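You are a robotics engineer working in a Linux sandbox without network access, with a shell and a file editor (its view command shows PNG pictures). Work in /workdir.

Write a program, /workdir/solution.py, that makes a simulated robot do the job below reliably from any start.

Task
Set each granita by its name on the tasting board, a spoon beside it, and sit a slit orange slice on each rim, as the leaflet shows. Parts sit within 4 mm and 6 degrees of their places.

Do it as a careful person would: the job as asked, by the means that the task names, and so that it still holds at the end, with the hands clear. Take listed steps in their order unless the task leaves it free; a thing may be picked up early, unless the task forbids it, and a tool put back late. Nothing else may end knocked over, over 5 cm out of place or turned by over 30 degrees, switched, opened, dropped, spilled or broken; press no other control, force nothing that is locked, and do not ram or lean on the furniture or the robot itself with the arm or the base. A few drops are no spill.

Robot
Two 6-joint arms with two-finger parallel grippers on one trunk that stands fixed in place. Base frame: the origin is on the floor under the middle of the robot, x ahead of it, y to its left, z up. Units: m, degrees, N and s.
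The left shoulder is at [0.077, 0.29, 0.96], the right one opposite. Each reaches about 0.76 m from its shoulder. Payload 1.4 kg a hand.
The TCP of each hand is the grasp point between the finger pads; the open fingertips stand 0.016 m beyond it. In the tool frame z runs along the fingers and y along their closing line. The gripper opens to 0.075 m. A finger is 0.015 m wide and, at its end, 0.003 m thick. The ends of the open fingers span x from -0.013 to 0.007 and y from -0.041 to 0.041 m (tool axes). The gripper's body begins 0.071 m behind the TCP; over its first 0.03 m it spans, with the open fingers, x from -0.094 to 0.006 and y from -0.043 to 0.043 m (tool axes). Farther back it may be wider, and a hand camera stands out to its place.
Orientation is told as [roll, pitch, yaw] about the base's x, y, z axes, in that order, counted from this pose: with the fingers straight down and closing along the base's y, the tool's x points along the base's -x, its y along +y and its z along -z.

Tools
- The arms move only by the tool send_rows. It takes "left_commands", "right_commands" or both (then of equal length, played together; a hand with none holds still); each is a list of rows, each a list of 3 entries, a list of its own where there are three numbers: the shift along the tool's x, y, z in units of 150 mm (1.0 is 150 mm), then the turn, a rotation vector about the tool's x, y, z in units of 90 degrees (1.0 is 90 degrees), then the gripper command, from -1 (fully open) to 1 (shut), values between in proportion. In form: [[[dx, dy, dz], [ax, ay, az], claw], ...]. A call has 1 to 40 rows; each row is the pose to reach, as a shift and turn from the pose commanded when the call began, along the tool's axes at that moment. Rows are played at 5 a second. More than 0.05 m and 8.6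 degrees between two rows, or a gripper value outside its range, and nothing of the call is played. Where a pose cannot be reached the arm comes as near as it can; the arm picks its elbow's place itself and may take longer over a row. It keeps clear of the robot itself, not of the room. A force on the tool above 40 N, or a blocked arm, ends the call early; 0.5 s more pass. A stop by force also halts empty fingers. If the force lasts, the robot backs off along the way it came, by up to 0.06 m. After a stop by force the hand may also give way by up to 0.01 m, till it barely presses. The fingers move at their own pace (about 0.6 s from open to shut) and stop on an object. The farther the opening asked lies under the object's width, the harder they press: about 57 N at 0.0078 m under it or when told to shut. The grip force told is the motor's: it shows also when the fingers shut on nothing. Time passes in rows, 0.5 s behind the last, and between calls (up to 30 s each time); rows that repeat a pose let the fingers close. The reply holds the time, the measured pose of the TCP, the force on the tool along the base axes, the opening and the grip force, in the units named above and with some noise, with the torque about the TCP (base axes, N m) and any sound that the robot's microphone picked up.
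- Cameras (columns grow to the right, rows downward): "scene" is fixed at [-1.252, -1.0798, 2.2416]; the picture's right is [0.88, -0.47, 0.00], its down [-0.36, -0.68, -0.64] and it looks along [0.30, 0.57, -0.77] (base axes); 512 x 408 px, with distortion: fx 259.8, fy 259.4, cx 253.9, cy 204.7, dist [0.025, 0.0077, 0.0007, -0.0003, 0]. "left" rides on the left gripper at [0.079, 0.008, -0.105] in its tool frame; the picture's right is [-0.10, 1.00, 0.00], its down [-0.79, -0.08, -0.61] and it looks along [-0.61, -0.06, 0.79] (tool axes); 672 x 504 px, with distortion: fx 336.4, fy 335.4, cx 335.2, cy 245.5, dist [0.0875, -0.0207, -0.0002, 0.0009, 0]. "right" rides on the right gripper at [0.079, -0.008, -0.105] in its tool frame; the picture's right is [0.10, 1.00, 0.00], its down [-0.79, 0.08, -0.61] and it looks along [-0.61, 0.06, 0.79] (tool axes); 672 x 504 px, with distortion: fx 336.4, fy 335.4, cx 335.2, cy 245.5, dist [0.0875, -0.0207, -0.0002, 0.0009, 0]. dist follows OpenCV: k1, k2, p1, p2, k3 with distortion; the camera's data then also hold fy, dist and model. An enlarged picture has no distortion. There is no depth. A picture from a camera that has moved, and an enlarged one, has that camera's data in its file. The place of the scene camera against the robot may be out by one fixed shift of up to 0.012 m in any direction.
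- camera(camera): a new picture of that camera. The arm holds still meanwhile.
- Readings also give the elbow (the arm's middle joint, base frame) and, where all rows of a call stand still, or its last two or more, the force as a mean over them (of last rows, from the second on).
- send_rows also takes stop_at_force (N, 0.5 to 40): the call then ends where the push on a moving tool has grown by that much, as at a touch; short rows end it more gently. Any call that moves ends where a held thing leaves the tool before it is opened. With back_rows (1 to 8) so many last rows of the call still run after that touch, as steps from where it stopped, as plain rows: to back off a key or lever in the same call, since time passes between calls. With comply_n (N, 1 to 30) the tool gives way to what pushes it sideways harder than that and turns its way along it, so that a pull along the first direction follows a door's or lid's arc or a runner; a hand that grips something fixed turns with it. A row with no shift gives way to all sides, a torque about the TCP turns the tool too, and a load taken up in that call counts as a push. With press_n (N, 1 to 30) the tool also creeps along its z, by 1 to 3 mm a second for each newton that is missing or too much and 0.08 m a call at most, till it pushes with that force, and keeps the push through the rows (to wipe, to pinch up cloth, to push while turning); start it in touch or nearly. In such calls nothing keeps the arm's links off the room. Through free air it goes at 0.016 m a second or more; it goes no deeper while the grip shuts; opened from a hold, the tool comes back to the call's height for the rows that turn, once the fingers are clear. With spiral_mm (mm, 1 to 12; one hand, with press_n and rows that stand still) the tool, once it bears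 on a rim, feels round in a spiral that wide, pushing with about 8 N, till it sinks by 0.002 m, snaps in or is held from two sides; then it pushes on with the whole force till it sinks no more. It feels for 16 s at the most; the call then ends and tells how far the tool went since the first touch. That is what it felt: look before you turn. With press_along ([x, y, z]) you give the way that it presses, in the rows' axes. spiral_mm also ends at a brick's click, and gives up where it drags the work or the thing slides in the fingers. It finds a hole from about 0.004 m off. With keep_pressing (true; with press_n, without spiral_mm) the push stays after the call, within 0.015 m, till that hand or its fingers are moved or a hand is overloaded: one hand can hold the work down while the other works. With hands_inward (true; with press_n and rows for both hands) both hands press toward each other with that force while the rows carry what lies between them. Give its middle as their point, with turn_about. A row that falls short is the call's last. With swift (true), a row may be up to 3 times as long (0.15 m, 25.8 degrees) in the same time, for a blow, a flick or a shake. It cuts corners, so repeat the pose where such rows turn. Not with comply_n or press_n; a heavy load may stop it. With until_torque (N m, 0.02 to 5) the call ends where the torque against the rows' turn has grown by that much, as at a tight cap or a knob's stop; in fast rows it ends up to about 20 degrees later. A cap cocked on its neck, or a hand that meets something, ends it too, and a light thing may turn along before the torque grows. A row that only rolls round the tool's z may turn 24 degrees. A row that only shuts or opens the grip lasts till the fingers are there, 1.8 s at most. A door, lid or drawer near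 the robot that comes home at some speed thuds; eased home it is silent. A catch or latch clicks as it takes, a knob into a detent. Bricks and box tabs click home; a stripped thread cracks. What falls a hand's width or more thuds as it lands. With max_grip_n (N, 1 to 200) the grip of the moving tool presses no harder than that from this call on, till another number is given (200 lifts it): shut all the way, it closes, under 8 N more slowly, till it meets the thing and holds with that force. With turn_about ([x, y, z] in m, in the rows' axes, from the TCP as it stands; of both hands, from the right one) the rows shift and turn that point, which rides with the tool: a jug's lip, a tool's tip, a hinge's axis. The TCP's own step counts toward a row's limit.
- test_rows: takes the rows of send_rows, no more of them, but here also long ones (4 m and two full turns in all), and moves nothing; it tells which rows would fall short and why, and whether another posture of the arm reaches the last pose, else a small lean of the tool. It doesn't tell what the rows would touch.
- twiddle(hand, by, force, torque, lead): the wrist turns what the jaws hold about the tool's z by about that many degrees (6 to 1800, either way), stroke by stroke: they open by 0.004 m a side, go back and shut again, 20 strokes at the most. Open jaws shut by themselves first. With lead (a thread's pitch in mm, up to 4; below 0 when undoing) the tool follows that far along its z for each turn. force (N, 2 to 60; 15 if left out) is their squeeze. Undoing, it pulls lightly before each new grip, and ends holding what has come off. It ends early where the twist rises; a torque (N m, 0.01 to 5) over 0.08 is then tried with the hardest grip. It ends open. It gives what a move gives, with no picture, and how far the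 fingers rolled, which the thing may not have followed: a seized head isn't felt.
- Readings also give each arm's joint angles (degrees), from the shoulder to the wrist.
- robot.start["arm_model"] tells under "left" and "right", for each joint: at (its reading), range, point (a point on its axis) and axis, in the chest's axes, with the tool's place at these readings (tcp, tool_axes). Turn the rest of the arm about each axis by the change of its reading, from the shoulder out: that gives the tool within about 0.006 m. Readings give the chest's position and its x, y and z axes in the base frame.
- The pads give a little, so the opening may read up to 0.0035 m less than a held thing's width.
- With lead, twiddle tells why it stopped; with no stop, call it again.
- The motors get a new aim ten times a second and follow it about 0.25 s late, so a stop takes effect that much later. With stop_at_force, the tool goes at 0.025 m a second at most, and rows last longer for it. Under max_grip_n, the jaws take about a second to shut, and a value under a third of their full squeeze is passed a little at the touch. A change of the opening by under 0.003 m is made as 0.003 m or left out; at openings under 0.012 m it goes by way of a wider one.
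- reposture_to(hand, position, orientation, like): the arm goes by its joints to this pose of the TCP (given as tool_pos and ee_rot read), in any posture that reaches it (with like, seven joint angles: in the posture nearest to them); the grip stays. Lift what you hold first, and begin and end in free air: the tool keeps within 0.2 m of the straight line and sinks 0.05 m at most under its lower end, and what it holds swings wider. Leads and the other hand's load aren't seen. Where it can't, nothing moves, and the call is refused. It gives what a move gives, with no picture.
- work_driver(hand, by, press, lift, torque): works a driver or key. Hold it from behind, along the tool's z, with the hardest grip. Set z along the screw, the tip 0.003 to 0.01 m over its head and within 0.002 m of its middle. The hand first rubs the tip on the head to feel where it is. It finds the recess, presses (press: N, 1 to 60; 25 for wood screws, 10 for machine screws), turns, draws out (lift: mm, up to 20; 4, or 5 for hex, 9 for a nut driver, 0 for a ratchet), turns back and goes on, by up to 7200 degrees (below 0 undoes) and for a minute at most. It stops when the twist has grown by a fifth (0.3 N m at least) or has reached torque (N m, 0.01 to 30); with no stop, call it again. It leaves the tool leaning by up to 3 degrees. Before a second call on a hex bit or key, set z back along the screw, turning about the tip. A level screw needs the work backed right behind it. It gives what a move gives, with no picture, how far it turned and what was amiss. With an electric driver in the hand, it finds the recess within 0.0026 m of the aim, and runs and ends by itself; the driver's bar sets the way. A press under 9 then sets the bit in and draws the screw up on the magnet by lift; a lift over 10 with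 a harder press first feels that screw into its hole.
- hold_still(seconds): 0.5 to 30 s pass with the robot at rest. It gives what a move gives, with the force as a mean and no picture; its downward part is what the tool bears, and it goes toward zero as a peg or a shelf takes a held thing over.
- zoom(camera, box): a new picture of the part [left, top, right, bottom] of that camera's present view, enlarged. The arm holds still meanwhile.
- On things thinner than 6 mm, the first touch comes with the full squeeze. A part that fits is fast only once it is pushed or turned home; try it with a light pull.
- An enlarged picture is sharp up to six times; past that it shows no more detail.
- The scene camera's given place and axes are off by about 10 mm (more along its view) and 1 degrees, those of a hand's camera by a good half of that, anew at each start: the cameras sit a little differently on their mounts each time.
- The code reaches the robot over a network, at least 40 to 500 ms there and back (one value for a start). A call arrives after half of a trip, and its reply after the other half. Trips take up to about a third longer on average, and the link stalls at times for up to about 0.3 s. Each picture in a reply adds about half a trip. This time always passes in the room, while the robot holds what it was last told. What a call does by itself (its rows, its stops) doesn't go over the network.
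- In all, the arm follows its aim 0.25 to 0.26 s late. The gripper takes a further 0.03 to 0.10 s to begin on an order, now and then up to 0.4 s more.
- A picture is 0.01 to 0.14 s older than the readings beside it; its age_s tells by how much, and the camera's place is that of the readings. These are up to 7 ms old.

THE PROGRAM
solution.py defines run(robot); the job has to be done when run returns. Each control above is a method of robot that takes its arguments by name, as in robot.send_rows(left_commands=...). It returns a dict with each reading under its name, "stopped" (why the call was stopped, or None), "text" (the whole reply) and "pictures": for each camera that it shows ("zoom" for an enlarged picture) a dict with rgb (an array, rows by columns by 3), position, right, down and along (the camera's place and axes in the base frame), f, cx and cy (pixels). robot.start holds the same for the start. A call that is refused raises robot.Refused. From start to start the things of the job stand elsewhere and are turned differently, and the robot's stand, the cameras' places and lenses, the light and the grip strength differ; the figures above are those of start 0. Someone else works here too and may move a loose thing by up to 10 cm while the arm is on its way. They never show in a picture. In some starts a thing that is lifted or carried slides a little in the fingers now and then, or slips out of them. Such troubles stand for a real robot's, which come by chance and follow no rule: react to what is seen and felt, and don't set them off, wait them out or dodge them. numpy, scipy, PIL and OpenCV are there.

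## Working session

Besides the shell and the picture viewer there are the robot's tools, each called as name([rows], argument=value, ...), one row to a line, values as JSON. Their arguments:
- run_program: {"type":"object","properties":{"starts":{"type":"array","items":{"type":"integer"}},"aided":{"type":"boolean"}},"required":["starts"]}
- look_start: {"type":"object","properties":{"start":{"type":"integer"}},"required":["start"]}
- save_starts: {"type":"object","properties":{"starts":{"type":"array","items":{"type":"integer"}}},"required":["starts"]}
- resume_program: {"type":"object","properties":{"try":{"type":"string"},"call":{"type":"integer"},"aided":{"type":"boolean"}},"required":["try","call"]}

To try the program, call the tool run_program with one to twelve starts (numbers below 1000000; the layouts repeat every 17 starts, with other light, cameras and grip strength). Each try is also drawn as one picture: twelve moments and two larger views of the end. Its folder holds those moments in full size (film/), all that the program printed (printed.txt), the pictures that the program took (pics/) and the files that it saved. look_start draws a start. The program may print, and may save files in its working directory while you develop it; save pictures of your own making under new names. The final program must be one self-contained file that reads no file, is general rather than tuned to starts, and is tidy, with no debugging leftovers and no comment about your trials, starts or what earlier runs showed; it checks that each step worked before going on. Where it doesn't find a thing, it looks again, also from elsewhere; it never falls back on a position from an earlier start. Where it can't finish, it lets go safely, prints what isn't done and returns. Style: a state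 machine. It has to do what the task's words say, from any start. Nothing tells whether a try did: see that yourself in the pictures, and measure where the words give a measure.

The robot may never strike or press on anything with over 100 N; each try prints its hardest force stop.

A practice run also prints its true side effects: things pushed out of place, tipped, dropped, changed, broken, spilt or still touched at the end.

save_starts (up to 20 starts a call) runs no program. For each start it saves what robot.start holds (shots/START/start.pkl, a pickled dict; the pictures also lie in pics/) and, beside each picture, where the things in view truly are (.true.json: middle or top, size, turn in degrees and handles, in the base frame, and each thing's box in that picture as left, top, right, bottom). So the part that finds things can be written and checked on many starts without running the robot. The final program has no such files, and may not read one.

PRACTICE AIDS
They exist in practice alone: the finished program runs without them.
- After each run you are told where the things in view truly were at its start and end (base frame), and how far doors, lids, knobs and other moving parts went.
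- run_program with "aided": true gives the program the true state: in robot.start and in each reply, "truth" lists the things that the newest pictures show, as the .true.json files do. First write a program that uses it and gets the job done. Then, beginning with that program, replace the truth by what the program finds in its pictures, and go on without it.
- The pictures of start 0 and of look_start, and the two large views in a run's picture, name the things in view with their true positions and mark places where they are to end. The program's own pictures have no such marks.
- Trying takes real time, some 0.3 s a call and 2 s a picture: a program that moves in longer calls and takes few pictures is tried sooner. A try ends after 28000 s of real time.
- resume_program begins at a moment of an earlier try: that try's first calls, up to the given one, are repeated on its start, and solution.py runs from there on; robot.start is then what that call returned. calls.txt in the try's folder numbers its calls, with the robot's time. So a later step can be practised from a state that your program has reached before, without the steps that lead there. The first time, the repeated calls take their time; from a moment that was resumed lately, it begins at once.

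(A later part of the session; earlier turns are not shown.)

```bash
cd /workdir && cat src/90_job.py; cat dev/log.py
```

```text
# ---------------------------------------------------------------- the job

STEPS = ("spoon", "glass", "slice")    # in the leaflet's order
TOLERANCE = np.array([4.0, 6.0])       # mm, degrees
SWINGS = (0, *range(15, 71, 5))        # where on a rim a slice may be hung at first
PATIENCE = 16                          # setbacks before giving up


def aligned(kind, pose, like):
    """Of the poses in which a thing looks the same, the one that is nearest to another."""
    turned = pose @ (rz(np.arange(0, 360, 0.25)) if kind == "glass" else GRIPS[kind].turns)
    return turned[np.linalg.norm(gap(like, turned)[:, 3:], axis=1).argmin()]


def misfit(pose, place):
    """The shares of the tolerance that a pose uses up, in position and in angle."""
    miss = gap(np.eye(4), inv(place.pose) @ aligned(place.kind, pose, place.pose))
    miss[5] *= 0.7 if place.kind == "slice" else 1    # the slit has to follow the wall's slope
    return np.linalg.norm(miss.reshape(2, 3), axis=1) / TOLERANCE


class Job(Hands):
    """A state machine: each state does one step, checks it and returns the next state."""

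    def __init__(self, robot):
        super().__init__(robot)
        self.refused = robot.Refused
        self.places, self.names, self.done = [], {}, {}
        self.thing = self.place = self.origin = self.end = self.hint = None
        self.setbacks = 0   # in all
        self.stumbles = 0   # setbacks since the last grasp
        self.attempts = 0   # grasps since something was last ticked off
        self.searches = 0   # fruitless looks round since then

    def run(self):
        state = self.survey
        while state:
            try:
                state = state()
            except (Setback, self.refused) as setback:
                print("Setback:", setback)
                self.setbacks, self.stumbles = self.setbacks + 1, self.stumbles + 1
                if state == self.finish:
                    state = self.report
                else:
                    state = self.recover if self.setbacks < (PATIENCE if self.places else 4) else self.finish

    # ------------------------------------------------------------ states

    def survey(self):
        """Find the board, calibrate on it and read which granita goes where."""
        views = self.find_board(8 * self.setbacks)
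        flavours = read_names(self.board.pose, views)
        if flavours is None:
            raise Setback("the names on the board could not be read")
        for k, flavour in enumerate(flavours):
            recess = Place("glass", self.board, recess_pose(k), flavour)
            for place in (Place("spoon", self.board, slot_pose(k)), recess, Place("slice", recess, ON_RIM, swings=SWINGS)):
                self.places.append(place)
                self.names[place] = f"the {flavour} {place.kind}"
        return self.take_stock

    def take_stock(self):
        """Look over the table afresh for everything that is not yet in its place."""
        views = self.scan(60 * bool(self.things or self.searches), self.hint)
        if self.board_has_moved(views):
            self.done.clear()
        self.things, self.hint = list(self.done.values()), None
        self.identify(views)
        return self.choose

    def choose(self):
        """Pick the next move of the leaflet's earliest unfinished step."""
        wanting = [place for place in self.places if place not in self.done]
        if not wanting:
            return self.review
        if self.attempts > 12 or self.searches > 4:
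            return self.finish
        kind = min((place.kind for place in wanting), key=STEPS.index)
        places = [place for place in wanting if place.kind == kind]
        loose = [thing for thing in self.every(kind) if thing not in self.done.values()]
        for self.thing, self.place in itertools.product(loose, places):
            if self.sits(self.thing.pose) or self.on_rim():
                return self.check
        for berths in ([], self.berths(kind, loose)) if loose else ():
            choice = next_move(self.arms, loose, places, berths, self.obstacles(), self.whim)
            if choice:
                self.thing, self.place, arm = choice
                self.measure(arm)
                return self.pick
        for self.thing, self.place in itertools.product(loose, places):
            if kind == "slice" and self.place.blockers([self.thing]):
                return self.turn
        self.searches += 1
        return self.take_stock

    def pick(self):
        """Take hold of the chosen thing with a grip that also suits its place."""
        thing, grips, others = self.thing, GRIPS[self.thing.kind], self.obstacles(self.thing)
        costs = grip_costs(self.arm, grips, thing.pose @ grips.turns, others)
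        costs += (self.place.costs(self.arm, others) + self.whim(thing))[:, None]
        self.attempts, self.stumbles = self.attempts + 1, 0
        if not np.isfinite(costs.min()):
            return self.choose
        grip, turn = np.unravel_index(costs.argmin(), costs.shape)
        thing.pose = thing.pose @ grips.turns[turn]
        self.origin = spot_of(thing)
        self.grasp(self.arm, thing, grips.poses[grip], grips.force)
        return self.lift

    def lift(self):
        """Raise the thing clear of what it is on, and measure how it sits in the fingers."""
        arm, thing, grips = self.arm, self.thing, GRIPS[self.thing.kind]
        arm.weight, arm.load_at = grips.weight, move(thing.middle(self.hold))
        start = arm.tool() @ self.hold
        if not self.stumbles or distance(carry(start, hull(thing.kind)), self.obstacles(thing)).min() < 8:
            for share in (0.3, 0.6, 1) if thing.kind == "slice" else (1,):
                self.steer(shift(0, 0, share * grips.lift) @ start, (1.5, 1.5, 2.5) if share < 1 else (3, 3, 3), tries=3)
        self.look_in_hand()
        return self.transfer

    def transfer(self):
        """Carry the thing to just above its place."""
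        arm, thing, grips = self.arm, self.thing, GRIPS[self.thing.kind]
        ends, costs = self.place.ends()
        q = arm.solve(np.array([ends, shift(0, 0, grips.lift) @ ends]) @ inv(self.hold))
        room = clearance(arm, q[0], grips.opening, self.obstacles(thing))
        costs = costs + strain(arm, q).max(axis=0) + 3 * np.exp(-room / 2)
        if costs.min() > 45:
            raise Setback(f"a {thing.kind} cannot be set down the way it is held")
        self.end = ends[costs.argmin()]
        self.travel(arm, q[1, costs.argmin()], 14, thing, load=carry(self.hold, hull(thing.kind)), level=thing.kind == "glass")
        return self.put

    def put(self):
        """Sight the thing against its place, lower it home and let go."""
        thing, support, end = self.thing, self.place.support, self.end
        above = shift(0, 0, 0.027 if thing.kind == "slice" else 0.014)
        for _ in range(3):
            self.steer(above @ end, (1.5, 1.5, 2))
            if support.kind in EDGES:
                self.anchor(support, self.look_in_hand(support))
            else:
                self.look_in_hand()
            if np.abs(gap(self.arm.tool() @ self.hold, above @ end)).max() < 5:
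                break
        {"spoon": self.lay, "glass": self.seat, "slice": self.hang}[thing.kind](end)
        thing.pose = end
        self.let_go()
        return self.check

    def push(self):
        """Slide a slice along the rim to its place, which also squares it up."""
        glass, swing = self.place.support, self.swing()
        stages = glass.pose @ rz(np.linspace(swing + RUN_UP, 0, 4))
        costs = np.array([grip_costs(arm, PUSHES, stages, self.obstacles(self.done[glass], self.thing)).max(axis=1)
                          + 2 * (arm is not self.arm) for arm in self.arms])
        if swing < -2.5 or costs.min() > 20:
            return self.turn
        self.attempts += 1
        arm, push = np.unravel_index(costs.argmin(), costs.shape)
        self.slide(self.arms[arm], glass, PUSHES.poses[push], swing)
        self.thing.pose = self.place.pose
        return self.check

    def turn(self):
        """Turn a glass in its recess, to bring its slice round to where it can be pushed or taken."""
        glass, grips = self.done[self.place.support], GRIPS["glass"]
        others, angle = self.obstacles(glass, self.thing), np.clip(wrap(8 + 5 * self.attempts - self.swing()), -70, 70)
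        costs = np.max([[grip_costs(arm, grips, glass.pose @ grips.turns @ rz(part),
                                    others + [Thing("garnish", swung(self.thing.pose, glass.pose, part))])
                         + 2 * (arm is not self.arm) + self.whim(glass)[:, None] for arm in self.arms]
                        for part in np.linspace(0, angle, 4)], axis=0)
        self.attempts += 1
        if not np.isfinite(costs.min()):
            return self.choose
        arm, grip, turn = np.unravel_index(costs.argmin(), costs.shape)
        self.grasp(self.arms[arm], glass, grips.turns[turn] @ grips.poses[grip], 10)
        self.orbit(self.arm.tool(), glass.pose, 0, angle)
        self.thing.pose = swung(self.thing.pose, glass.pose, angle)
        self.let_go()
        return self.check

    def check(self):
        """Measure the thing, and tick it off if it sits at its own place."""
        self.measure(None)
        if self.sits(self.thing.pose):
            self.done[self.place], self.thing.pose = self.thing, self.place.pose
            self.attempts = self.searches = 0
            return self.choose
        return self.push if self.on_rim() else self.choose

    def review(self):
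        """Look at everything once more, in case later work has disturbed it."""
        for k in range(0, len(self.places), 3):
            spoon, glass, slice_ = setting = [self.done[place] for place in self.places[k:k + 3]]
            sides = [(55, bearing(spoon.pose[:3, 0]) + turn) for turn in (20, -15)]
            views = list(self.close_ups(self.nearer_arm(glass.middle()), [glass, spoon, slice_], 0.27, sides))
            for place, thing in zip(self.places[k:], setting):
                pose, fit = locate_at_rest(thing, views)
                if fit.match < MATCH[thing.kind] or misfit(pose, place).max() > 0.9:
                    if not self.inspect(thing) or misfit(thing.pose, place).max() > 0.95:
                        del self.done[place]
        self.setbacks += 1
        return self.choose if len(self.done) < len(self.places) and self.setbacks < PATIENCE else self.finish

    def recover(self):
        """After a setback: go on with what is still held, or put it back; else clear the hand and look again."""
        if not self.places:
            return self.survey
        if self.held and self.held is self.thing and self.arm.holds() and self.stumbles < 4:
            self.place = self.place if self.stumbles < 3 else self.origin
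            return self.lift
        if self.held:
            self.hint = self.held.middle(self.arm.tool() @ self.hold) * [1, 1, 0] + BOARD_TOP * UP
        self.clear_hand()
        return self.take_stock

    def finish(self):
        if self.places:
            self.clear_hand()
            self.travel(self.arm, parked(self.arm))
        return self.report

    def report(self):
        missing = [self.names[place] for place in self.places if place not in self.done] if self.places else ["everything"]
        print("Not done: " + ", ".join(missing) if missing else "The tasting board is set.")

    # ------------------------------------------------------------ helpers of the states

    def measure(self, arm):
        if not self.inspect(self.thing, arm):
            self.hint = self.thing.middle()
            raise Setback(f"a {self.thing.kind} is not where it was expected")

    def sits(self, pose):
        """Whether the thing in question is at its own place in this pose; the more tries, the less margin is kept."""
        return (self.place in self.places and self.place.flavour == self.thing.flavour
                and misfit(pose, self.place).max() < min(0.95, 0.68 + 0.04 * self.attempts))

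    def swing(self):
        """How many degrees round the glass the slice in question is short of its place."""
        return bearing(-carry(inv(self.place.support.pose), self.thing.middle()))

    def on_rim(self):
        """Whether the thing in question is a slice on its glass's rim, and pushing it home is still worth trying."""
        perch = swung(self.place.pose, self.place.support.pose, self.swing())
        return (self.place.support.kind == "glass" and self.attempts < 9 and not lies_flat(self.thing)
                and np.linalg.norm(gap(perch, self.thing.pose)[:3]) < 6)

    def berths(self, kind, loose):
        """Spots where a thing can be set down to be gripped anew, besides the free places of its kind."""
        rests = self.every("rest")
        if kind == "spoon":
            across = [shift(x * MM, 0, 0.015) @ rz(90) for x in range(-60, 61, 30)]
            along = [shift(0, -0.0065, 0.006) @ rz(yaw) for yaw in (-20, 20, 160, 200)]
            flat = [spot_of(thing) for thing in loose if thing.pose[2, 3] < TABLE + 0.004]
            return ([Place(kind, rest, local) for rest in rests for local in across + along]
                    + [Place(kind, spot.support, spot.local @ rz(yaw)) for spot in flat for yaw in range(60, 360, 60)])
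        if kind == "glass":
            return [Place(kind, rest, shift(x * MM, -0.0065, 0.005)) for rest in rests for x in (-45, 45)]
        return [Place(kind, rail, on_rail(along)) for rail in self.every("rail") for along in (-55, 0, 55)]

    def whim(self, thing):
        """Random costs for the grips, so that a thing that keeps failing is not taken the same way again."""
        return self.chance.uniform(0, 0.7 * max(0, self.attempts - 2), len(GRIPS[thing.kind].costs))


def run(robot):
    Job(robot).run()


import pickle,sys,time
np.set_printoptions(precision=1,suppress=True,linewidth=170)
LOG=dict(views=[],moves=[],truth={},calls=0,fits=[]); OUT=open('log.txt','w')
def say(*a): print(*a,file=OUT,flush=True)
CAL='offset gain droop wind_up base mount'.split()
def patch(owner,name):
    def deco(f):
        old=owner[name] if isinstance(owner,dict) else getattr(owner,name)
        new=functools.wraps(old)(lambda *a,**k:f(old,*a,**k))
        owner.__setitem__(name,new) if isinstance(owner,dict) else setattr(owner,name,new)
    return deco
@patch(View,'__init__')
def _(old,s,arm,p):
    old(s,arm,p); s.n=len(LOG['views']); LOG['views'].append(dict(hand=arm.hand,p=dict(p,rgb=cv2.imencode('.png',p['rgb'])[1].ravel()),read=arm.read.copy(),aim=arm.aim.copy(),width=arm.width,trim=arm.trim.copy(),tag=LOG.get('tag'),truth=dict(LOG['truth']),call=LOG['calls']))
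@patch(Arm,'follow')
def _(old,s,path,learn=0.,urge=0.):
    b=s.joints(); r=old(s,path,learn,urge); LOG['moves'].append(dict(tag=LOG.get('tag'),hand=s.hand,before=b,goal=np.array(path[-1]),n=len(path),after=s.joints(),aim=s.aim.copy(),read=s.read.copy(),sag=s.sag.copy(),friction=s.friction.copy(),way=s.way.copy(),weight=s.weight,learn=learn,call=LOG['calls'])); return r
@patch(Arm,'settle')
def _(old,s,goal,*a,**k):
    P=k.get('point',np.eye(4)); A=k.get('axes',np.eye(4))[:3,:3]; n=LOG['calls']; e=gap(goal,s.tool()@P); r=old(s,goal,*a,**k); f=gap(goal,s.tool()@P)
    say('      ~',sys._getframe(3).f_code.co_name,e[:3]@A,'>',f[:3]@A,f[3:],LOG['calls']-n); return r
@patch(Arm,'grip')
def _(old,s,*a): old(s,*a); say('   grip w%.1f f%.1f'%(s.width/MM,s.squeeze))
NAME=dict(spoon='tasting spoon',glass='granita',slice='slit',rail='garnish rail',rest='spoon rest')
def truth(n): return [t for t in LOG['truth'].values() if n in t['name']]
def rel(kind,P):
    B=JOB.board.pose; L=inv(B)@P; c=carry(L,[0,0,dict(spoon=.004,glass=.053,rail=.017,rest=.007).get(kind,0)])/MM
    s='%s yaw%.1f tilt%.1f'%(c,bearing(L[:3,0]),np.degrees(np.arccos(L[2,2])))+(' roll%.1f'%np.degrees(np.arcsin(L[2,0])))*(kind=='slice')
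    if truth('tasting board') and kind in NAME:
        b=truth('tasting board')[0]; I=inv(move(b['centre'][:2]+[.768])@rz(b['yaw']))
        for t in sorted(truth(NAME[kind]),key=lambda t:np.linalg.norm(carry(I,t['centre'])/MM-c))[:1]: s+=' | true %s y%d t%d'%(carry(I,t['centre'])/MM,wrap(t['yaw']-b['yaw']+180*(kind=='spoon')),t['tilt'])
    return s
@patch(globals(),'locate')
def _(old,shape,guess,views,spread,*a,**k):
    P,f=old(shape,guess,views,spread,*a,**k); who=sys._getframe(2).f_code.co_name
    if who in('locate_at_rest','anchor'): who=sys._getframe(3).f_code.co_name
    if who not in('discover','weigh_slice') and spread[0] not in(5,7.5):
        kind=([n for n in EDGES if EDGES[n] is shape]+['slice'])[0]; LOG['fits'].append(dict(who=who,kind=kind,guess=guess,pose=P,views=[v.n for v in views],spread=spread,match=f.match,free=[np.packbits(v.free) for v in views]))
        say('  ',who,kind,[v.n for v in views],'m%.2f s%.2f'%(f.match,f.seen),f.x[:6],rel(kind,P) if kind!='board' else '')
    return P,f
@patch(Cell,'admit')
def _(old,s,finds,count):
    for sc,t in finds[:count+2]: say('    find',t.kind,t.flavour or '','%.2f'%sc,rel(t.kind,t.pose))
    old(s,finds,count)
for _n in 'survey take_stock choose pick lift transfer put push turn check review recover finish'.split():
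    @patch(Job,_n)
    def _(old,s,n=_n):
        LOG['tag']=n+' '+(s.thing.kind if s.thing else ''); t=time.process_time()
        say(f"[{LOG['calls']}]",LOG['tag'],*([s.names.get(s.place,'berth'),s.arm.hand] if n=='pick' else []))
        try: return old(s)
        except Exception as e: say('!!!',repr(e)); raise
        finally:
            if n=='check': say('   ==>',s.names.get(s.place,'berth'),'DONE' if s.place in s.done else 'not done')
            if n=='take_stock': say('    known',dict(collections.Counter(t.kind for t in s.things)),'cpu%.0f'%(time.process_time()-t))
CAP=[1400,70]; T0=time.time()
class Capped(BaseException): pass
class Spy:
    def __init__(s,r): s.r=r; s.start=r.start; s.Refused=r.Refused; s.note(r.start)
    def note(s,r):
        LOG['last']=r; new=r.get('truth') or []
        for t in new:
            one=not any(n in t['name'] for n in('tasting spoon','slice'))
            for k in [k for k,o in LOG['truth'].items() if o['name']==t['name'] and (one or np.linalg.norm(np.subtract(o['centre'],t['centre']))<.012)]:
                if one and not(JOB.held and JOB.held.flavour and JOB.held.flavour in t['name']) and np.linalg.norm(np.subtract(LOG['truth'][k]['centre'],t['centre'])[:2])>.003: say('   MOVED',t['name'],np.subtract(t['centre'],LOG['truth'][k]['centre'])/MM)
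                del LOG['truth'][k]
        for t in new: LOG['truth'][(t['name'],*t['centre'])]=t
        for l in r.get('text','').split('\n'):
            if 'sound' in l.lower(): say('   SOUND',l[:150])
        return r
    def __getattr__(s,n):
        def f(**k):
            LOG['calls']+=1
            if LOG['calls']>CAP[0] or time.time()-T0>CAP[1]*60: raise Capped()
            return s.note(getattr(s.r,n)(**k))
        return f
def run(robot):
    global JOB
    robot=Spy(robot); JOB=c=Job(robot)
    try: c.run()
    except Capped: print('CAPPED',LOG['tag'],len(c.done))
    finally: pickle.dump(dict(views=LOG['views'],moves=LOG['moves'],fits=LOG['fits'],start=robot.start,board=c.board and c.board.pose,cal={a.hand:{k:getattr(a,k) for k in CAL} for a in c.arms}),open('log.pkl','wb'))
```

```bash
cd /workdir && cat st.sh lg.sh; for s in 51 52 53 54 55 56 57 58 59 60 61 62; do echo "== $s"; ./st.sh 017_start$s | tr '\n' ' ' | cut -c1-1500; echo; done
```

```text
#!/bin/sh
# st.sh RUN : state sequence
grep -E "^\[|!!!|==>|MOVED|SOUND" runs/$1/log.txt | sed 's/\] /]/; s/ slice/ sl/g; s/ spoon/ sp/g; s/ glass/ gl/g; s/passion fruit/P/; s/raspberry/R/; s/mint/M/; s/coffee/C/; s/==> .* not done/-/; s/==> .* DONE/+/; s/Setback//; s/; the commanded.*//; s/pick s. the/pick/; s/pick gl the/pick/; s/ left$/ L/; s/ right$/ Rt/' | grep -v "\]lift\|transfer\|choose\|\]put\|\]check\|\]recover" | tr '\n' ' ' | sed 's/  */ /g; s/the //g'; echo
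#!/bin/sh
# lg.sh RUN from to [all] : log lines between two call numbers
awk -v a=$2 -v b=$3 '/^\[[0-9]+\]/{n=substr($1,2)+0} n>=a&&n<=b' runs/$1/log.txt | if [ -z "$4" ]; then grep -v "~\|find"; else grep -v find; fi | sed 's/  */ /g; s/\[ /[/g; s/ \]/]/g; s/\. / /g; s/\.\]/]/g' | cut -c1-150
== 51
[0]survey [57]take_stock [101]pick P sp L - [143]pick P sp L - [191]pick P sp L - [237]pick M sp Rt + [274]pick P sp L - [321]pick P sp L - [359]pick P sp L + [405]pick R sp Rt + [441]pick C sp Rt + [477]pick P gl Rt + MOVED R granita [ 78. -12. 0.] !!! ('a gl is not where it was expected') [524]take_stock gl [570]pick R gl L + [627]pick M gl Rt + [668]take_stock gl [711]pick C gl Rt + [762]pick P sl L - [815]push sl + [858]pick C sl Rt - [901]push sl + [929]pick R sl L - [967]push sl + [1002]pick M sl L - [1048]push sl + [1073]review sl [1133]finish sl  

== 52
[0]survey [58]take_stock [93]pick P sp L - [131]pick P sp Rt + [168]pick R sp Rt + [201]pick M sp Rt + [233]pick C sp Rt + [265]pick R gl Rt + [308]pick M gl Rt + [342]pick C gl Rt MOVED P granita [194. 53. 17.] MOVED P granita [ 81. 109. -4.] MOVED P granita [-3. 1. -5.] MOVED P granita [-4. 0. 0.] MOVED P granita [ 6. 1. -3.] + [369]take_stock gl [399]take_stock gl [435]take_stock gl [469]take_stock gl [505]take_stock gl [537]finish gl  

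== 53
[0]survey [57]take_stock MOVED M granita [-95. 29. 0.] [93]pick P sp Rt !!! ('board is not where it was seen') + [137]pick R sp Rt + [174]pick M sp Rt + [210]pick C sp Rt + [247]pick R gl L - [292]pick P gl Rt + !!! ('a gl is not where it was expected') [346]take_stock gl [395]pick C gl Rt + [440]pick R gl L + [490]pick M gl Rt + [533]pick P sl L - [579]push sl - [604]push sl [604]turn sl - [635]push sl - [659]push sl [659]turn sl - [686]push sl - [712]push sl [712]turn sl - [737]push sl MOVED P granita [-3. -1. 0.] + [768]pick R sl L - [812]push sl + [846]pick M sl L - [886]push sl + [916]pick C sl Rt - [972]push sl - [1000]push sl [1000]turn sl - [1023]push sl + [1049]review sl [1109]finish sl  

== 54
[0]survey [57]take_stock [104]pick R sp Rt + [142]pick M sp Rt + [177]pick C sp Rt + [214]pick sp berth Rt - [248]pick P sp L + [296]pick P gl Rt + [342]pick M gl Rt + [392]pick C gl Rt + [440]pick R gl L !!! ('a gl cannot be set down way it is held') !!! ('a gl cannot be set down way it is held') !!! ('a gl cannot be set down way it is held') - [489]pick R gl L + [540]pick P sl L MOVED P granita [ 1. -3. -2.] - [595]push sl + [637]pick R sl L - [681]push sl + [713]pick M sl Rt - [757]push sl + [791]pick C sl Rt - [836]push sl + [867]review sl - [934]push sl [934]turn sl - [960]push sl + [990]review sl [1049]finish sl  

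== 55
[0]survey [58]take_stock [100]pick M sp Rt + [139]pick R sp Rt - [179]pick P sp L - [221]pick P sp L + [262]pick R sp Rt - [308]pick R sp Rt + [359]pick C sp Rt + [394]pick P gl Rt !!! ("way is beyond right arm's reach") !!! ("way is beyond right arm's reach") !!! ("way is beyond right arm's reach") !!! ("way is beyond right arm's reach") !!! ("way is beyond right arm's reach") [425]take_stock gl + [485]pick C gl Rt + [533]pick R gl L + [595]pick M gl Rt + [636]pick P sl L - [708]push sl - [736]push sl [736]turn sl - [765]push sl - [797]push sl [797]turn sl - [827]push sl + [867]pick M sl L MOVED M granita [ 4. -2. 2.] MOVED M granita [-2. 4. -1.] - [925]push sl - [956]push sl [956]turn sl - [983]push sl + [1015]pick R sl L MOVED R granita [-2. 7. 4.] MOVED R granita [ 2. -6. -4.] MOVED R granita [-4. 2. -2.] !!! ('a sl is not where it was expected') - [1100]take_stock sl [1143]pick R sl L MOVED R granita [-3. 1. -2.] !!! ('a sl is not where it was expected') - [1208]take_stock sl [1245]take_stock sl [1320]take_stock sl [1349]take_stock sl [1379]take_stock sl  

== 56
[0]survey [58]take_stock [95]pick R sp Rt + [133]pick P sp Rt - [185]pick C sp Rt + [224]pick P sp Rt + [273]pick M sp Rt - [311]pick M sp Rt + [346]pick P gl L - [396]pick R gl L + [452]pick C gl Rt + [496]pick P gl Rt + [542]pick M gl Rt + [587]pick P sl L - [633]push sl + [670]pick R sl L - [718]push sl - [743]push sl [743]turn sl - [775]push sl - [807]push sl [807]turn sl - [830]push sl !!! ('fingers do not get down to a gl') [848]take_stock sl - [888]push sl - [914]push sl [914]turn sl - [947]push sl - [979]pick C sl Rt MOVED C granita [0. 3. 0.] - [1045]pick C sl Rt - [1123]pick M sl Rt - [1174]pick M sl Rt - [1222]finish sl  

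== 57
[0]survey [57]take_stock [93]pick P sp L + [150]pick R sp Rt + [187]pick M sp Rt + [225]pick C sp Rt + [261]pick P gl Rt !!! ('right arm was stopped: stopped in row 7 (right hand): held thing left tool [278]take_stock gl [321]pick P gl Rt !!! ("way is beyond right arm's reach") !!! ('right arm was stopped: stopped in row 4 (right hand): arm was blocked + [406]pick M gl Rt + [462]pick C gl Rt + [519]pick R gl L !!! ('fingers do not get down to a gl') [543]take_stock gl [586]pick R gl L + [639]pick R sl L - [707]push sl - [744]push sl MOVED R granita [-3. 2. 2.] MOVED R granita [ 3. -1. -2.] - [778]push sl [778]turn sl - [803]push sl !!! ('fingers do not get down to a gl') [828]take_stock sl - [871]push sl - [912]push sl [912]turn sl - [944]push sl + [979]pick P sl L !!! ('left arm did not get where it was sent') !!! ('left arm did not get where it was sent') !!! ('left arm did not get where it was sent') !!! ('left arm did not get where it was sent') !!! Refused('row 1 steps farther than a row can; nothing moved') [1020]take_stock sl !!! ('left arm has no free way') [1020]take_stock sl !!! ('left arm has no free way') [1020]take_stock sl !!! ('left arm has no free way') [1020]take_stock sl !!! ('left arm has no free way') [1020]take_stock sl !!! ('left arm has no free way') [1020]take_stock sl !!! ('left arm has no free way') [1020]finish sl !!! Refused('row 1 steps farther than a row can; nothing moved')  

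== 58
[0]survey [58]take_stock [95]pick P sp L + [129]pick M sp Rt + [171]pick C sp Rt + [204]take_stock sp [243]pick R sp Rt + [275]pick R gl Rt - [321]pick P gl L + [372]pick M gl Rt + [410]pick R gl L - [458]pick C gl Rt + [500]pick R gl L + [551]pick P sl L - [603]push sl - [636]push sl [636]turn sl - [668]push sl - [690]push sl [690]turn sl - [716]push sl - [742]push sl [742]turn sl MOVED P granita [-4. 2. -2.] - [784]push sl - [816]push sl [816]turn sl - [848]pick M sl L MOVED M granita [-1. 4. 2.] MOVED M granita [ 1. -3. -2.] - [907]pick P sl L MOVED P granita [-1. 3. 1.] - [962]pick R sl L - [1008]pick C sl Rt - [1059]finish sl  

== 59
[0]survey [58]take_stock [95]pick M sp Rt + [132]pick P sp L + [182]pick R sp Rt + [218]pick C sp Rt + [250]pick P gl Rt + [297]pick M gl Rt + [350]pick C gl Rt + [401]pick R gl L + [444]pick R sl L - [481]push sl - [512]push sl [512]turn sl - [541]push sl + [581]pick P sl L - [628]push sl + [665]pick M sl L - [710]push sl - [740]push sl [740]turn sl - [764]push sl + [799]pick C sl Rt - [842]push sl + [872]review sl [935]finish sl  

== 60
[0]survey [57]take_stock [111]pick C sp Rt + [147]pick sp berth Rt - [194]pick M sp Rt + [232]take_stock sp [275]pick P sp L + [320]pick R sp Rt - [360]pick R sp Rt !!! ('fingers do not get down to a sp') [376]take_stock sp [415]pick R sp Rt + [459]pick P gl Rt + [518]pick C gl Rt + [563]pick R gl L + [615]take_stock gl [651]pick M gl Rt + [704]pick P sl L !!! ('a sl is not where it was expected') - [754]take_stock sl [821]pick P sl L !!! ('a sl is not where it was expected') - [878]take_stock sl [961]pick P sl L - [1017]push sl - [1051]push sl [1051]turn sl - [1080]push sl - [1101]push sl [1101]turn sl - [1127]push sl + [1155]pick R sl L !!! ('a sl is not where it was expected') - [1216]take_stock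 sl [1276]pick R sl L  

== 61
[0]survey [58]take_stock MOVED M granita [-46. 18. 0.] MOVED M granita [-6. 2. 0.] [96]pick R sp L !!! ('left arm was stopped: stopped in row 7 (left hand): held thing left tool [121]take_stock sp [168]pick M sp Rt - [237]pick M sp Rt - [288]pick C sp Rt - [338]pick M sp Rt - [386]pick M sp Rt + [443]pick C sp Rt + [499]pick R sp L + [549]pick P sp L + [605]pick M gl Rt - [663]pick P gl L + [714]pick M gl L !!! ('a gl cannot be set down way it is held') !!! ('a gl cannot be set down way it is held') !!! ('a gl cannot be set down way it is held') - [753]pick M gl L !!! ("way is beyond left arm's reach") !!! ("way is beyond left arm's reach") !!! ("way is beyond left arm's reach") !!! ("way is beyond left arm's reach") !!! ("way is beyond left arm's reach") [782]take_stock gl [836]pick C gl Rt !!! ('right arm was stopped: stopped in row 10 (right hand): arm was blocked + [890]pick R gl L + [957]pick M gl Rt !!! ('right arm was stopped: stopped in row 4 (right hand): arm was blocked MOVED M granita [ 3. 0. -1.] + [1021]pick P sl L !!! ('left arm did not get where it was sent') !!! ('left arm did not get where it was sent') !!! ('left arm did not get where it was sent') !!! ('left arm did not get where it was sent') !!! Refused('row 1 steps farther than a row can; nothing moved') [1052]finish sl !!! Refused('row 1 steps farther than a row can; nothing moved')  

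== 62
[0]survey [58]take_stock [96]pick M sp Rt + [141]pick R sp Rt + [189]pick C sp Rt + [228]pick sp berth Rt - [270]pick P sp L + [313]pick M gl Rt - [364]pick P gl L + [416]pick M gl L !!! ('left arm was stopped: stopped in row 4 (left hand): arm was blocked - [474]pick C gl Rt + [534]pick R gl L + [584]pick M gl Rt + [645]pick P sl L - [690]push sl + [737]pick R sl L - [784]push sl [784]turn sl - [815]push sl + [852]pick M sl L MOVED M granita [-3. 5. 3.] - [892]push sl - [935]push sl [935]turn sl !!! ('fingers do not get down to a gl') [958]take_stock sl - [999]push sl [999]turn sl !!! ('right arm did not get where it was sent') [1023]take_stock sl - [1063]push sl + [1101]pick C sl Rt - [1147]push sl !!! ('fingers do not get down to a gl') [1172]take_stock sl - [1215]push sl + [1255]review sl  
```

```bash
cd /workdir && cat dev/lib.py; cat dev/fake.py; cat dev/ed.py; ls dev runs | head -120; df -h . | tail -1
```

```text
import os;os.environ["OPENBLAS_NUM_THREADS"]="1"
import glob,pickle,json,sys,time
for _f in sorted(glob.glob('/workdir/src/*.py')): exec(compile(open(_f).read(),_f,'exec'))
np.set_printoptions(precision=2,suppress=True,linewidth=170)
STARTS=[1,2,3,5,6,7,9,10,11,12,14,15]
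def data(st): return pickle.load(open(f'/workdir/runs/008_start{st}/log.pkl','rb'))
def grid(ims,cols,name='m.png',sc=1):
    ims=[cv2.resize(i,None,fx=sc,fy=sc,interpolation=cv2.INTER_AREA if sc<1 else cv2.INTER_CUBIC) for i in ims]
    H=max(i.shape[0] for i in ims);W=max(i.shape[1] for i in ims)
    ims=[np.pad(i if i.ndim==3 else np.dstack([i]*3),((0,H-i.shape[0]),(0,W-i.shape[1]),(0,0))) for i in ims]
    while len(ims)%cols: ims.append(ims[0]*0)
    cv2.imwrite('/workdir/'+name,np.vstack([np.hstack(ims[i:i+cols]) for i in range(0,len(ims),cols)])[:,:,::-1])

class _R: pass
def load(st):
    out,truth,log,start=data(st); r=_R(); r.start=start; arms={h:Arm(r,h) for h in SIDE}; V=[]
    for o in out:
        a=arms[o['hand']]; a.read,a.aim,a.width=o['read'],o['aim'],o['width']; v=View(a,o['p']); v.tag=o['tag']; v.hand=a.hand; V.append(v)
    return arms,V,lambda n:[t for t in truth if n in t['name']]
def draw(v,shape,T,col=(0,255,0),im=None):
    im=v.picture['rgb'].copy() if im is None else im
    for k,L in shape(inv(T)[:3,3]):
        r=carry(T,L[:,0])
        for p,ok in zip(lens(v.picture,r),v.shows(r)): cv2.circle(im,tuple((p*16).astype(int).tolist()),14,col if ok else (0,0,255),-1,cv2.LINE_AA,4)
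    return im

def loadc(st):
    arms,V,get=load(st); cal,B=pickle.load(open(f'/workdir/dev/c{st}.pkl','rb'))
    for h,a in arms.items(): a.__dict__.update(cal[h])
    for v in V: v.mask_robot()
    t=get('board')[0]; W=B@inv(move(t['centre'][:2]+[.768])@rz(t['yaw']))
    return arms,V,get,B,W
def run_log(name):
    L=pickle.load(open(glob.glob(f'/workdir/runs/{name}*/log.pkl')[0] if '_' not in name else f'/workdir/runs/{name}/log.pkl','rb')); r=_R(); r.start=L['start']; arms={h:Arm(r,h) for h in SIDE}
    for h,a in arms.items(): a.__dict__.update(L['cal'][h])
    def view(i):
        o=L['views'][i]; a=arms[o['hand']]; a.read,a.aim,a.width,a.trim=o['read'],o['aim'],o['width'],o.get('trim',np.eye(4)); p=dict(o['p'])
        if p['rgb'].ndim<3: p['rgb']=cv2.imdecode(p['rgb'],1)
        v=View(a,p).mask_robot(); v.tag=o['tag']; v.o=o; return v
    return L,arms,view
def show(view,idx,cols=3,sc=.66):
    ims=[]
    for i in idx:
        v=view(i); im=np.ascontiguousarray(v.picture['rgb'][::-1,::-1]); cv2.putText(im,f'{i} {v.tag}',(5,22),0,.8,(0,255,255),2); ims.append(im)
    grid(ims,cols,sc=sc)
def tw(L,v):
    tb=[t for t in v.o['truth'].values() if 'tasting board' in t['name']][0]
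    return L['board']@inv(move(tb['centre'][:2]+[.768])@rz(tb['yaw']))
def fitview(L,view,f,k=0):
    v=view(f['views'][k]); v.free=np.unpackbits(f['free'][k])[:v.free.size].reshape(v.free.shape); return v
def overlay(L,view,idx,cols=2,sc=1):
    ims=[]
    for i in idx:
        v=view(i); im=None
        for f in L['fits']:
            if i in f['views']: v=fitview(L,view,f,f['views'].index(i)); im=draw(v,EDGES[f['kind']],inv(v.camera())@f['pose'],im=im)
        im=np.ascontiguousarray((v.picture['rgb'] if im is None else im)[::-1,::-1]); cv2.putText(im,f'{i} {v.tag}',(5,22),0,.8,(0,255,255),2); ims.append(im)
    grid(ims,cols,sc=sc); return ims
def tr(L,o,name,near):
    T=o['truth'].values(); b=[t for t in T if 'tasting board' in t['name']][0]; I=L['board']@inv(move(b['centre'][:2]+[.768])@rz(b['yaw']))
    return min([I@move(t['centre'])@rz(t['yaw']) for t in T if name in t['name']],key=lambda p:np.linalg.norm(p[:3,3]-near))
# kinematic stand-in: dry-runs planning and routes on the layouts
exec(open('dev/lib.py').read())
LAY=pickle.load(open('dev/layouts.pkl','rb'))
class Fake:
    class Refused(Exception): pass
    def __init__(s,st):
        s.start=pickle.load(open(f'shots/{st}/start.pkl','rb')); s.q={h:Arm(s,h).read for h in SIDE}; s.c={}; s.n=0; s.rows=0; s.p=0; s.w={h:.075 for h in SIDE}
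    def rep(s):
        r={'stopped':None};s.n+=1
        for h,q in s.q.items():
            T=forward(h,q);g=SIDE[h]
            r[h+'_joint angles']=[-g*q[0],q[1],0,q[2],q[3],90+g*q[4],g*q[5]];r[h+'_tool_pos']=T[:3,3];r[h+'_ee_rot']=Rotation.from_matrix((T@DOWN)[:3,:3]).as_euler('xyz',degrees=True);r[h+'_gripper_width']=max(.003,s.w[h]);r[h+'_finger_force']=5
        return r
    def reposture_to(s,hand,position,orientation,like):
        s.q[hand]=inverse(hand,move(position)@rz(orientation[2])@ry(orientation[1])@rx(orientation[0])@DOWN);s.c[hand]=s.q[hand].copy();return s.rep()
    def send_rows(s,left_commands=None,right_commands=None,**k):
        h='left' if left_commands else 'right';rows=left_commands or right_commands;T=forward(h,s.c[h]);last=np.eye(4);s.rows+=len(rows)
        assert len(rows)<=40
        for r in rows:
            v=twist(np.r_[np.array(r[0])*150,np.array(r[1])*90]);d=gap(last,v);assert np.linalg.norm(d[:3])<50 and np.linalg.norm(d[3:])<8.6,d;last=v
            s.c[h]=inverse(h,T@v);a=s.arms[h];c=s.c[h]-(a.aim_for(s.q[h],0)-a.sag-s.q[h]);s.q[h]=np.clip(s.q[h],c-FRICTION,c+FRICTION);s.w[h]=(1-r[2])*.0375
        return s.rep()
def pic(s,box=None): s.robot.p+=1; return s.robot.start['pictures'][s.hand]
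Arm.picture=pic
locate=lambda shape,guess,views,*a,**k:(guess,Fit(0,0,.9,.9))
read_names=lambda b,v:list(FLAVOURS)
fit_mount=lambda a,v:None
calibrate=lambda a,v,b:(b,v)
spot_board=lambda v:T[0].pose
def ident(s,v): s.things=T[1:]
Cell.identify=ident
_tr=Cell.travel
def tr(s,arm,q,room=22,but=None,**k):
    t=time.time(); _tr(s,arm,q,room,but,**k)
    if time.time()-t>3: O.append('slow%.0f'%(time.time()-t))
Cell.travel=tr
_f=Cell.face
def face(s,*a,**k):
    r=_f(s,*a,**k)
    if not r: O.append('noview')
    return r
Cell.face=face
_put=Job.put
def put(s): O.append(s.thing.kind[:2]+(str(s.places.index(s.place)//3) if s.place in s.places else 'b')+s.arm.hand[0]+('%d'%round(bearing(-carry(inv(s.place.support.pose),s.end[:3,3]))) if s.thing.kind=='slice' else '')+'/%d'%np.degrees(np.arccos(-s.arm.tool()[2,2]))); return _put(s)
Job.put=put
_sl=Hands.slide
def sl(s,arm,g,p,sw): O.append('>%s%d'%(arm.hand[0],round(np.degrees(np.arccos(-p[2,2]))))); _sl(s,arm,g,p,sw)
Hands.slide=sl
_tu=Job.turn
def tu(s): O.append('TURN'); return _tu(s)
Job.turn=tu
PATIENCE=3
for st in map(int,sys.argv[1:]):
    t0=time.time();T=[Thing(*t) for t in LAY[st]];O=[];r=Fake(st);j=Job(r);r.arms={a.hand:a for a in j.arms};j.run()
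    print(st,*O,'calls',r.n,'rows',r.rows,'pics',r.p,'%.0fs'%(time.time()-t0),flush=True)
def sub(f,a,b):
    s=open(f).read(); assert s.count(a)==1,(f,a,s.count(a)); open(f,'w').write(s.replace(a,b))
def between(f,a,b,new):
    s=open(f).read(); i=s.index(a); j=s.index(b,i) if b else len(s); open(f,'w').write(s[:i]+new+s[j:])
dev:
anch.py
ba.py
ba2.py
c1.pkl
c10.pkl
c11.pkl
c12.pkl
c14.pkl
c15.pkl
c2.pkl
c3.pkl
c5.pkl
c6.pkl
c7.pkl
c9.pkl
cal.py
det.py
det2.py
e1.py
e2.py
e3.py
e4.py
e5.py
e6.py
e7.py
ed.py
exp.py
expl.py
f2.py
f3.py
f4.py
f5.py
fake.py
feas.py
fing.pkl
fing.py
fing2.py
fingP.pkl
free.py
free1.pkl
free10.pkl
free11.pkl
free12.pkl
free14.pkl
free15.pkl
free2.pkl
free3.pkl
free5.pkl
free6.pkl
free7.pkl
free9.pkl
gb.py
geo.py
geo2.py
hg.py
hg2.py
hyp.pkl
hyp.py
id.py
kin.py
kin_old.py
layouts.pkl
lean.py
lib.py
log.py
meas.pkl
meas.py
mv.py
pu.py
replay.py
res.py
res_016_start34.pkl
res_016_start35.pkl
res_016_start37.pkl
res_016_start44.pkl
sp.py
src_ctx5
src_ctx6
tools.py
who.py
x1.py

runs:
002_start1
003_start0
004_start0
005_start0
005_start14
005_start7
006_start0
007_start0
008_start1
008_start10
008_start11
008_start12
008_start14
008_start15
008_start2
008_start3
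008_start5
008_start6
008_start7
008_start9
009_start14
010_start14
011_start0
012_start18
012_start20
012_start21
012_start25
012_start28
012_start29
012_start30
012_start33
013_start18
014_start17
015_start0
015_start1
015_start10
/dev/vda        252G  8.5G   73G  11% /
```

```bash
cd /workdir && ls runs/017_start59 runs/017_start59/film; ./lg.sh 017_start59 444 581 all; cat sv.py
```

```text
runs/017_start59:
calls.txt
film
film.png
log.pkl
log.txt
pics
printed.txt
solution.py

runs/017_start59/film:
00_0s.png
01_52s.png
02_95s.png
03_155s.png
04_290s.png
05_445s.png
06_611s.png
07_840s.png
08_1038s.png
09_1282s.png
10_1500s.png
11_1820s.png
[444] pick slice the raspberry slice left
 ~ reach_for [-0.9 -0.8 -3] > [-0.9 -0.8 -3] [0 0.5 -0.2] 0
 reach_for slice [112] m0.50 s1.00 [0.2 -0.9 -0.1 0 -0.1 0] [-146.8 -166 11.9] yaw49.8 tilt90.0 roll0.1 | true [-146.9 -167.5 13] y143 t90
 ~ reach_for [-3.8 -0.6 -4.6] > [0.7 0.3 0] [0.3 -0.1 0.1] 3
 ~ reach_for [-0.1 -0.2 -0.4] > [-0.1 -0.2 -0.4] [-0 0 -0.4] 0
 grip w2.0 f7.0
[455] lift slice
 ~ lift [0.4 0.3 0.9] > [0.4 0.3 0.9] [-0.1 0.1 0] 0
 ~ lift [-1.1 0.9 -2.2] > [-1.1 0.9 -2.2] [0 0.2 0.1] 0
 ~ lift [0.7 -0.7 1.5] > [0.7 -0.7 1.5] [-0.1 -0.2 -0.1] 0
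 look_in_hand slice [113] m0.69 s0.54 [0.1 0.3 0 0 -0 0] [-145.2 -165.5 47.3] yaw49.4 tilt90.1 roll0.3 | true [-144.9 -167.5 48] y81 t90
 look_in_hand slice [113] m0.75 s0.56 [1.2 -0 0.1 0 -0.4 0] [-144.4 -164.7 46.9] yaw49.0 tilt90.1 roll0.3 | true [-144.9 -167.5 48] y81 t90
[459] transfer slice
[460] put slice
 ~ put [0 -0.6 1.2] > [0 -0.6 1.2] [0.1 -0.2 -0] 0
 look_in_hand slice [114] m0.58 s0.52 [0.1 1.1 0.1 -0 -0 0] [-115.4 6.1 108.2] yaw20.0 tilt90.3 roll0.0 | true [-114.9 4 107] y111 t90
 look_in_hand slice [114] m0.68 s0.50 [1 2.1 0.3 0 -0.4 0] [-114.5 6.3 109.2] yaw19.7 tilt90.4 roll0.0 | true [-114.9 4 107] y111 t90
 put glass [114] m0.54 s0.28 [0.3 2.5 -1.2 -0.1 0.2 -0] [-81.5 20.5 47.8] yaw-0.0 tilt0.2 | true [-82.7 18.4 49] y100 t0
 ~ hang [0.8 1.7 -0] > [-0.6 0.6 -0.4] [-0.1 -0 0.1] 1
 ~ hang [0.3 -1.6 1.3] > [0.3 -1.6 1.3] [0.2 0.4 0.1] 0
 ~ hang [-0.9 0.7 1.4] > [-0.1 -0.8 0.1] [-0.6 -0.5 -0.4] 1
 ~ let_go [-1.4 -0.7 -3.1] > [0.8 -0.2 1.9] [-0.1 -0 -0.1] 2
[473] check slice
 close_ups board [115] m0.82 s0.23 [-0.3 0.9 1 0.2 0.1 -0] 
 close_ups board [117] m0.86 s0.13 [1.1 -0.2 0 0.2 0.1 0.1] 
 inspect slice [116, 118] m0.61 s1.00 [0.8 -0.2 -1.7 -0 1.7 1] [-116.2 7.3 78.8] yaw21.7 tilt90.0 roll1.0 | true [-115.9 6 79] y20 t90
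 ==> the raspberry slice not done
[481] push slice
 ~ reach_for [-1 -0.3 -3.1] > [-1.1 -0.8 -2.6] [-0.2 0.6 0.2] 1
 reach_for glass [119] m0.55 s0.56 [-0.1 0.8 -0.5 -0.2 0.2 -0] [-82 19 48.5] yaw-0.0 tilt0.3 | true [-82.7 18.4 49] y99 t0
 ~ reach_for [-0.5 0.1 -4.1] > [0.1 0.3 -0.6] [0.2 0 0.2] 2
 ~ reach_for [-0.9 0.7 -1.5] > [1 -0.2 0.1] [0.3 -0.5 0] 3
 slide glass [120] m0.45 s0.70 [-0.2 1.9 1.8 -0 0.1 0] [-82.1 19.9 50.8] yaw0.0 tilt0.1 | true [-82.7 18.4 49] y99 t0
 ~ push [1.4 -2 -3.2] > [1 -1.4 -0.3] [0.1 0 0.2] 3
 ~ push [3.4 -5.4 -0.3] > [0 -0.4 -0.1] [-0 -0.8 -0] 2
[503] check slice
 close_ups board [121] m0.97 s0.16 [-0.2 -0.2 0.3 0 0.1 0] 
 close_ups board [123] m0.77 s0.14 [-0.7 -0.5 -1 0.1 0.1 -0.1] 
 inspect slice [122, 124] m0.66 s1.00 [0.1 0.5 -4.7 -0 -0.6 3.4] [-118.5 22.7 79.5] yaw-0.6 tilt90.0 roll3.4 | true [-118.6 22.1 79] y0 t90
 ==> the raspberry slice not done
[512] push slice
[512] turn slice
 ~ reach_for [1.5 -1.2 1.2] > [-0.6 -0.5 -0.8] [0.4 0.7 0.3] 4
 reach_for glass [125] m0.59 s0.79 [0.6 1.3 -0.1 0.2 -0 0] [-81.5 19.1 48.9] yaw0.0 tilt0.2 | true [-82.7 18.4 49] y99 t0
 ~ reach_for [0.5 0.7 -1.8] > [0.5 0.7 -1.8] [0 0.1 -0.1] 0
 ~ reach_for [-0.3 1.1 0.7] > [0 0.7 -0.6] [-0.2 -0.4 -0.3] 5
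 grip w3.8 f8.8
 ~ let_go [-2.5 0.5 -6.3] > [0.7 -0.6 1.4] [-0.1 0.1 -0.1] 1
[534] check slice
 close_ups board [126] m0.95 s0.16 [-1.1 -0.4 0 0 0 0.1] 
 close_ups board [128] m0.88 s0.15 [-0.9 -0.4 -0.2 -0.3 0.1 0.2] 
 inspect slice [127, 129] m0.72 s1.00 [-1.6 -0.2 1.7 -0 -0.3 -0.5] [-117.7 4.5 79.2] yaw24.4 tilt90.0 roll2.9 | true [-116.9 4 79] y24 t90
 ==> the raspberry slice not done
[541] push slice
 ~ reach_for [0.3 0.7 -3.1] > [-0.1 -0.5 -0.6] [0 -0.3 -0.3] 2
 reach_for glass [130] m0.50 s0.54 [-2.2 -1.5 -0.3 -0.2 0.2 -0] [-83.9 16.7 48.7] yaw-0.0 tilt0.3 | true [-83.7 16.5 49] y125 t0
 ~ reach_for [1 0.6 1.5] > [1 0.6 1.5] [-0.1 -0.3 0.3] 0
 ~ reach_for [0.6 1.2 3] > [-0.8 0.2 -1.7] [-0.4 0.5 -0.3] 7
 slide glass [131] m0.46 s0.69 [0.2 1.6 1.7 0.3 0.2 -0] [-81.6 19.3 50.7] yaw0.0 tilt0.4 | true [-83.7 16.5 49] y125 t0
 ~ push [0.1 -1.5 -2.6] > [-0.3 0.2 0.8] [0.3 -0.1 -0] 3
 ~ push [2.2 -3.8 0.8] > [0.5 -0.7 -0.7] [0.1 -0.8 -0.2] 2
[565] check slice
 close_ups board [132] m0.93 s0.17 [-0.3 -0.4 -0.5 -0 0 0] 
 close_ups board [134] m0.75 s0.14 [-0.7 -0.5 -1 0.1 0.1 -0.1] 
 inspect slice [133, 135] m0.67 s1.00 [-1.1 0.6 -1.4 -0 -1 2.7] [-119.7 19.4 79.6] yaw-1.0 tilt90.0 roll2.7 | true [-119.7 19.1 79] y-3 t90
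 ==> the raspberry slice DONE
[574] choose slice
 inspect slice [136, 137] m0.64 s0.86 [0.4 -4.4 0.5 0 0.6 0.3] [-205.2 -121.6 11.2] yaw-126.7 tilt90.0 roll0.7 | true [-204.2 -123.5 13] y51 t90
[581] pick slice the passion fruit slice left
 ~ reach_for [0.3 -1.2 -0.8] > [0.6 0.1 -0.5] [0.1 -0.3 0.3] 1
 reach_for slice [138] m0.54 s1.00 [0.4 -1.6 -0.4 -0.1 -0.2 -0] [-205.3 -121.1 9.5] yaw53.1 tilt89.9 roll-0.7 | true [-204.2 -123.5 13] y51 t90
 ~ reach_for [-2 1.3 -2.7] > [0.9 0.7 1] [-0.3 -0.6 -0.1] 1
 ~ reach_for [-2.6 -1 -3.1] > [0.4 -0.7 0] [-0.1 -0.3 -0.1] 5
 grip w2.0 f7.4
exec(open('/workdir/dev/lib.py').read())
L,arms,view=run_log(sys.argv[1])
if len(sys.argv)==2: print([(i,o['tag']) for i,o in enumerate(L['views']) if o['tag']!='cal'])
else: overlay(L,view,list(map(int,sys.argv[4:])),int(sys.argv[2]),float(sys.argv[3]))
```

```bash
cd /workdir && timeout 560 python3 dev/fake.py 0 1 2 3 4 5 6 7 8 2>&1 | grep -v "board is set"
```

```text
0 sp1r/35 sp2r/35 sp0l/41 sp3r/35 gl1l/49 gl0r/59 gl2r/49 gl3r/65 sl0l20/55 >l50 sl1l20/59 >r55 sl2l35/63 >r45 sl3r40/47 >r45 calls 479 rows 4363 pics 184 26s
1 noview sp1r/0 sp0l/41 sp2r/0 sp3r/17 slow4 gl0r/33 gl2r/35 gl3l/59 gl1l/65 sl0r0/43 sl1r0/31 sl2r0/24 sl3r0/24 calls 386 rows 3497 pics 159 41s
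2 sp0r/53 sp1r/41 sp2r/35 sp3r/35 gl0r/64 gl2r/40 gl1l/44 gl3r/50 gl1l/45 sl1l15/59 >l60 sl2l20/63 >r45 sl0l20/51 >l45 sl3r40/56 >r45 calls 497 rows 4459 pics 195 55s
3 sp1r/47 sp2r/41 sp3r/41 spbr/17 sp0l/48 gl0r/69 gl2r/50 gl3r/55 gl1l/64 sl0l25/59 >l75 sl1l30/63 >r65 sl2r55/63 >r70 sl3r40/63 >r60 calls 514 rows 4581 pics 191 27s
4 sp2r/35 sp1r/35 sp0l/41 sp3r/35 gl0r/59 gl2r/40 gl3r/55 gl1l/49 sl0l20/59 >l50 sl1l20/63 >r55 sl2l35/63 >r45 sl3r40/51 >r45 calls 472 rows 4248 pics 184 25s
5 sp2r/35 sp0r/41 sp1r/35 sp3r/35 gl0l/44 gl1l/59 gl3r/55 gl0r/54 gl2r/35 sl0l15/63 >l60 sl1l25/63 >r50 sl2r45/55 >r45 sl3r30/59 >r45 calls 489 rows 4319 pics 195 30s
6 sp1r/41 sp0l/35 sp2r/35 sp3r/29 gl0r/64 gl2r/39 gl3r/55 gl1l/49 sl0l20/55 >l45 sl3r45/51 >r45 sl1l20/59 >l70 sl2l30/63 >r45 calls 470 rows 4243 pics 184 26s
7 sp0l/35 sp1r/41 sp2r/35 sp3r/35 gl1r/54 gl0l/50 gl2r/60 gl1l/49 gl3r/55 gl1l/55 sl3r45/55 >r45 sl0l25/55 >l45 sl1l20/59 >l70 sl2l25/63 >r50 calls 528 rows 4669 pics 206 28s
8 sp2r/35 sp1r/41 sp0l/41 sp3r/35 gl0r/59 gl2r/40 gl3r/50 gl1l/54 sl0l20/59 >l50 sl1l20/63 >r60 sl2l40/63 >r45 sl3r45/48 >r45 calls 471 rows 4253 pics 184 24s
```

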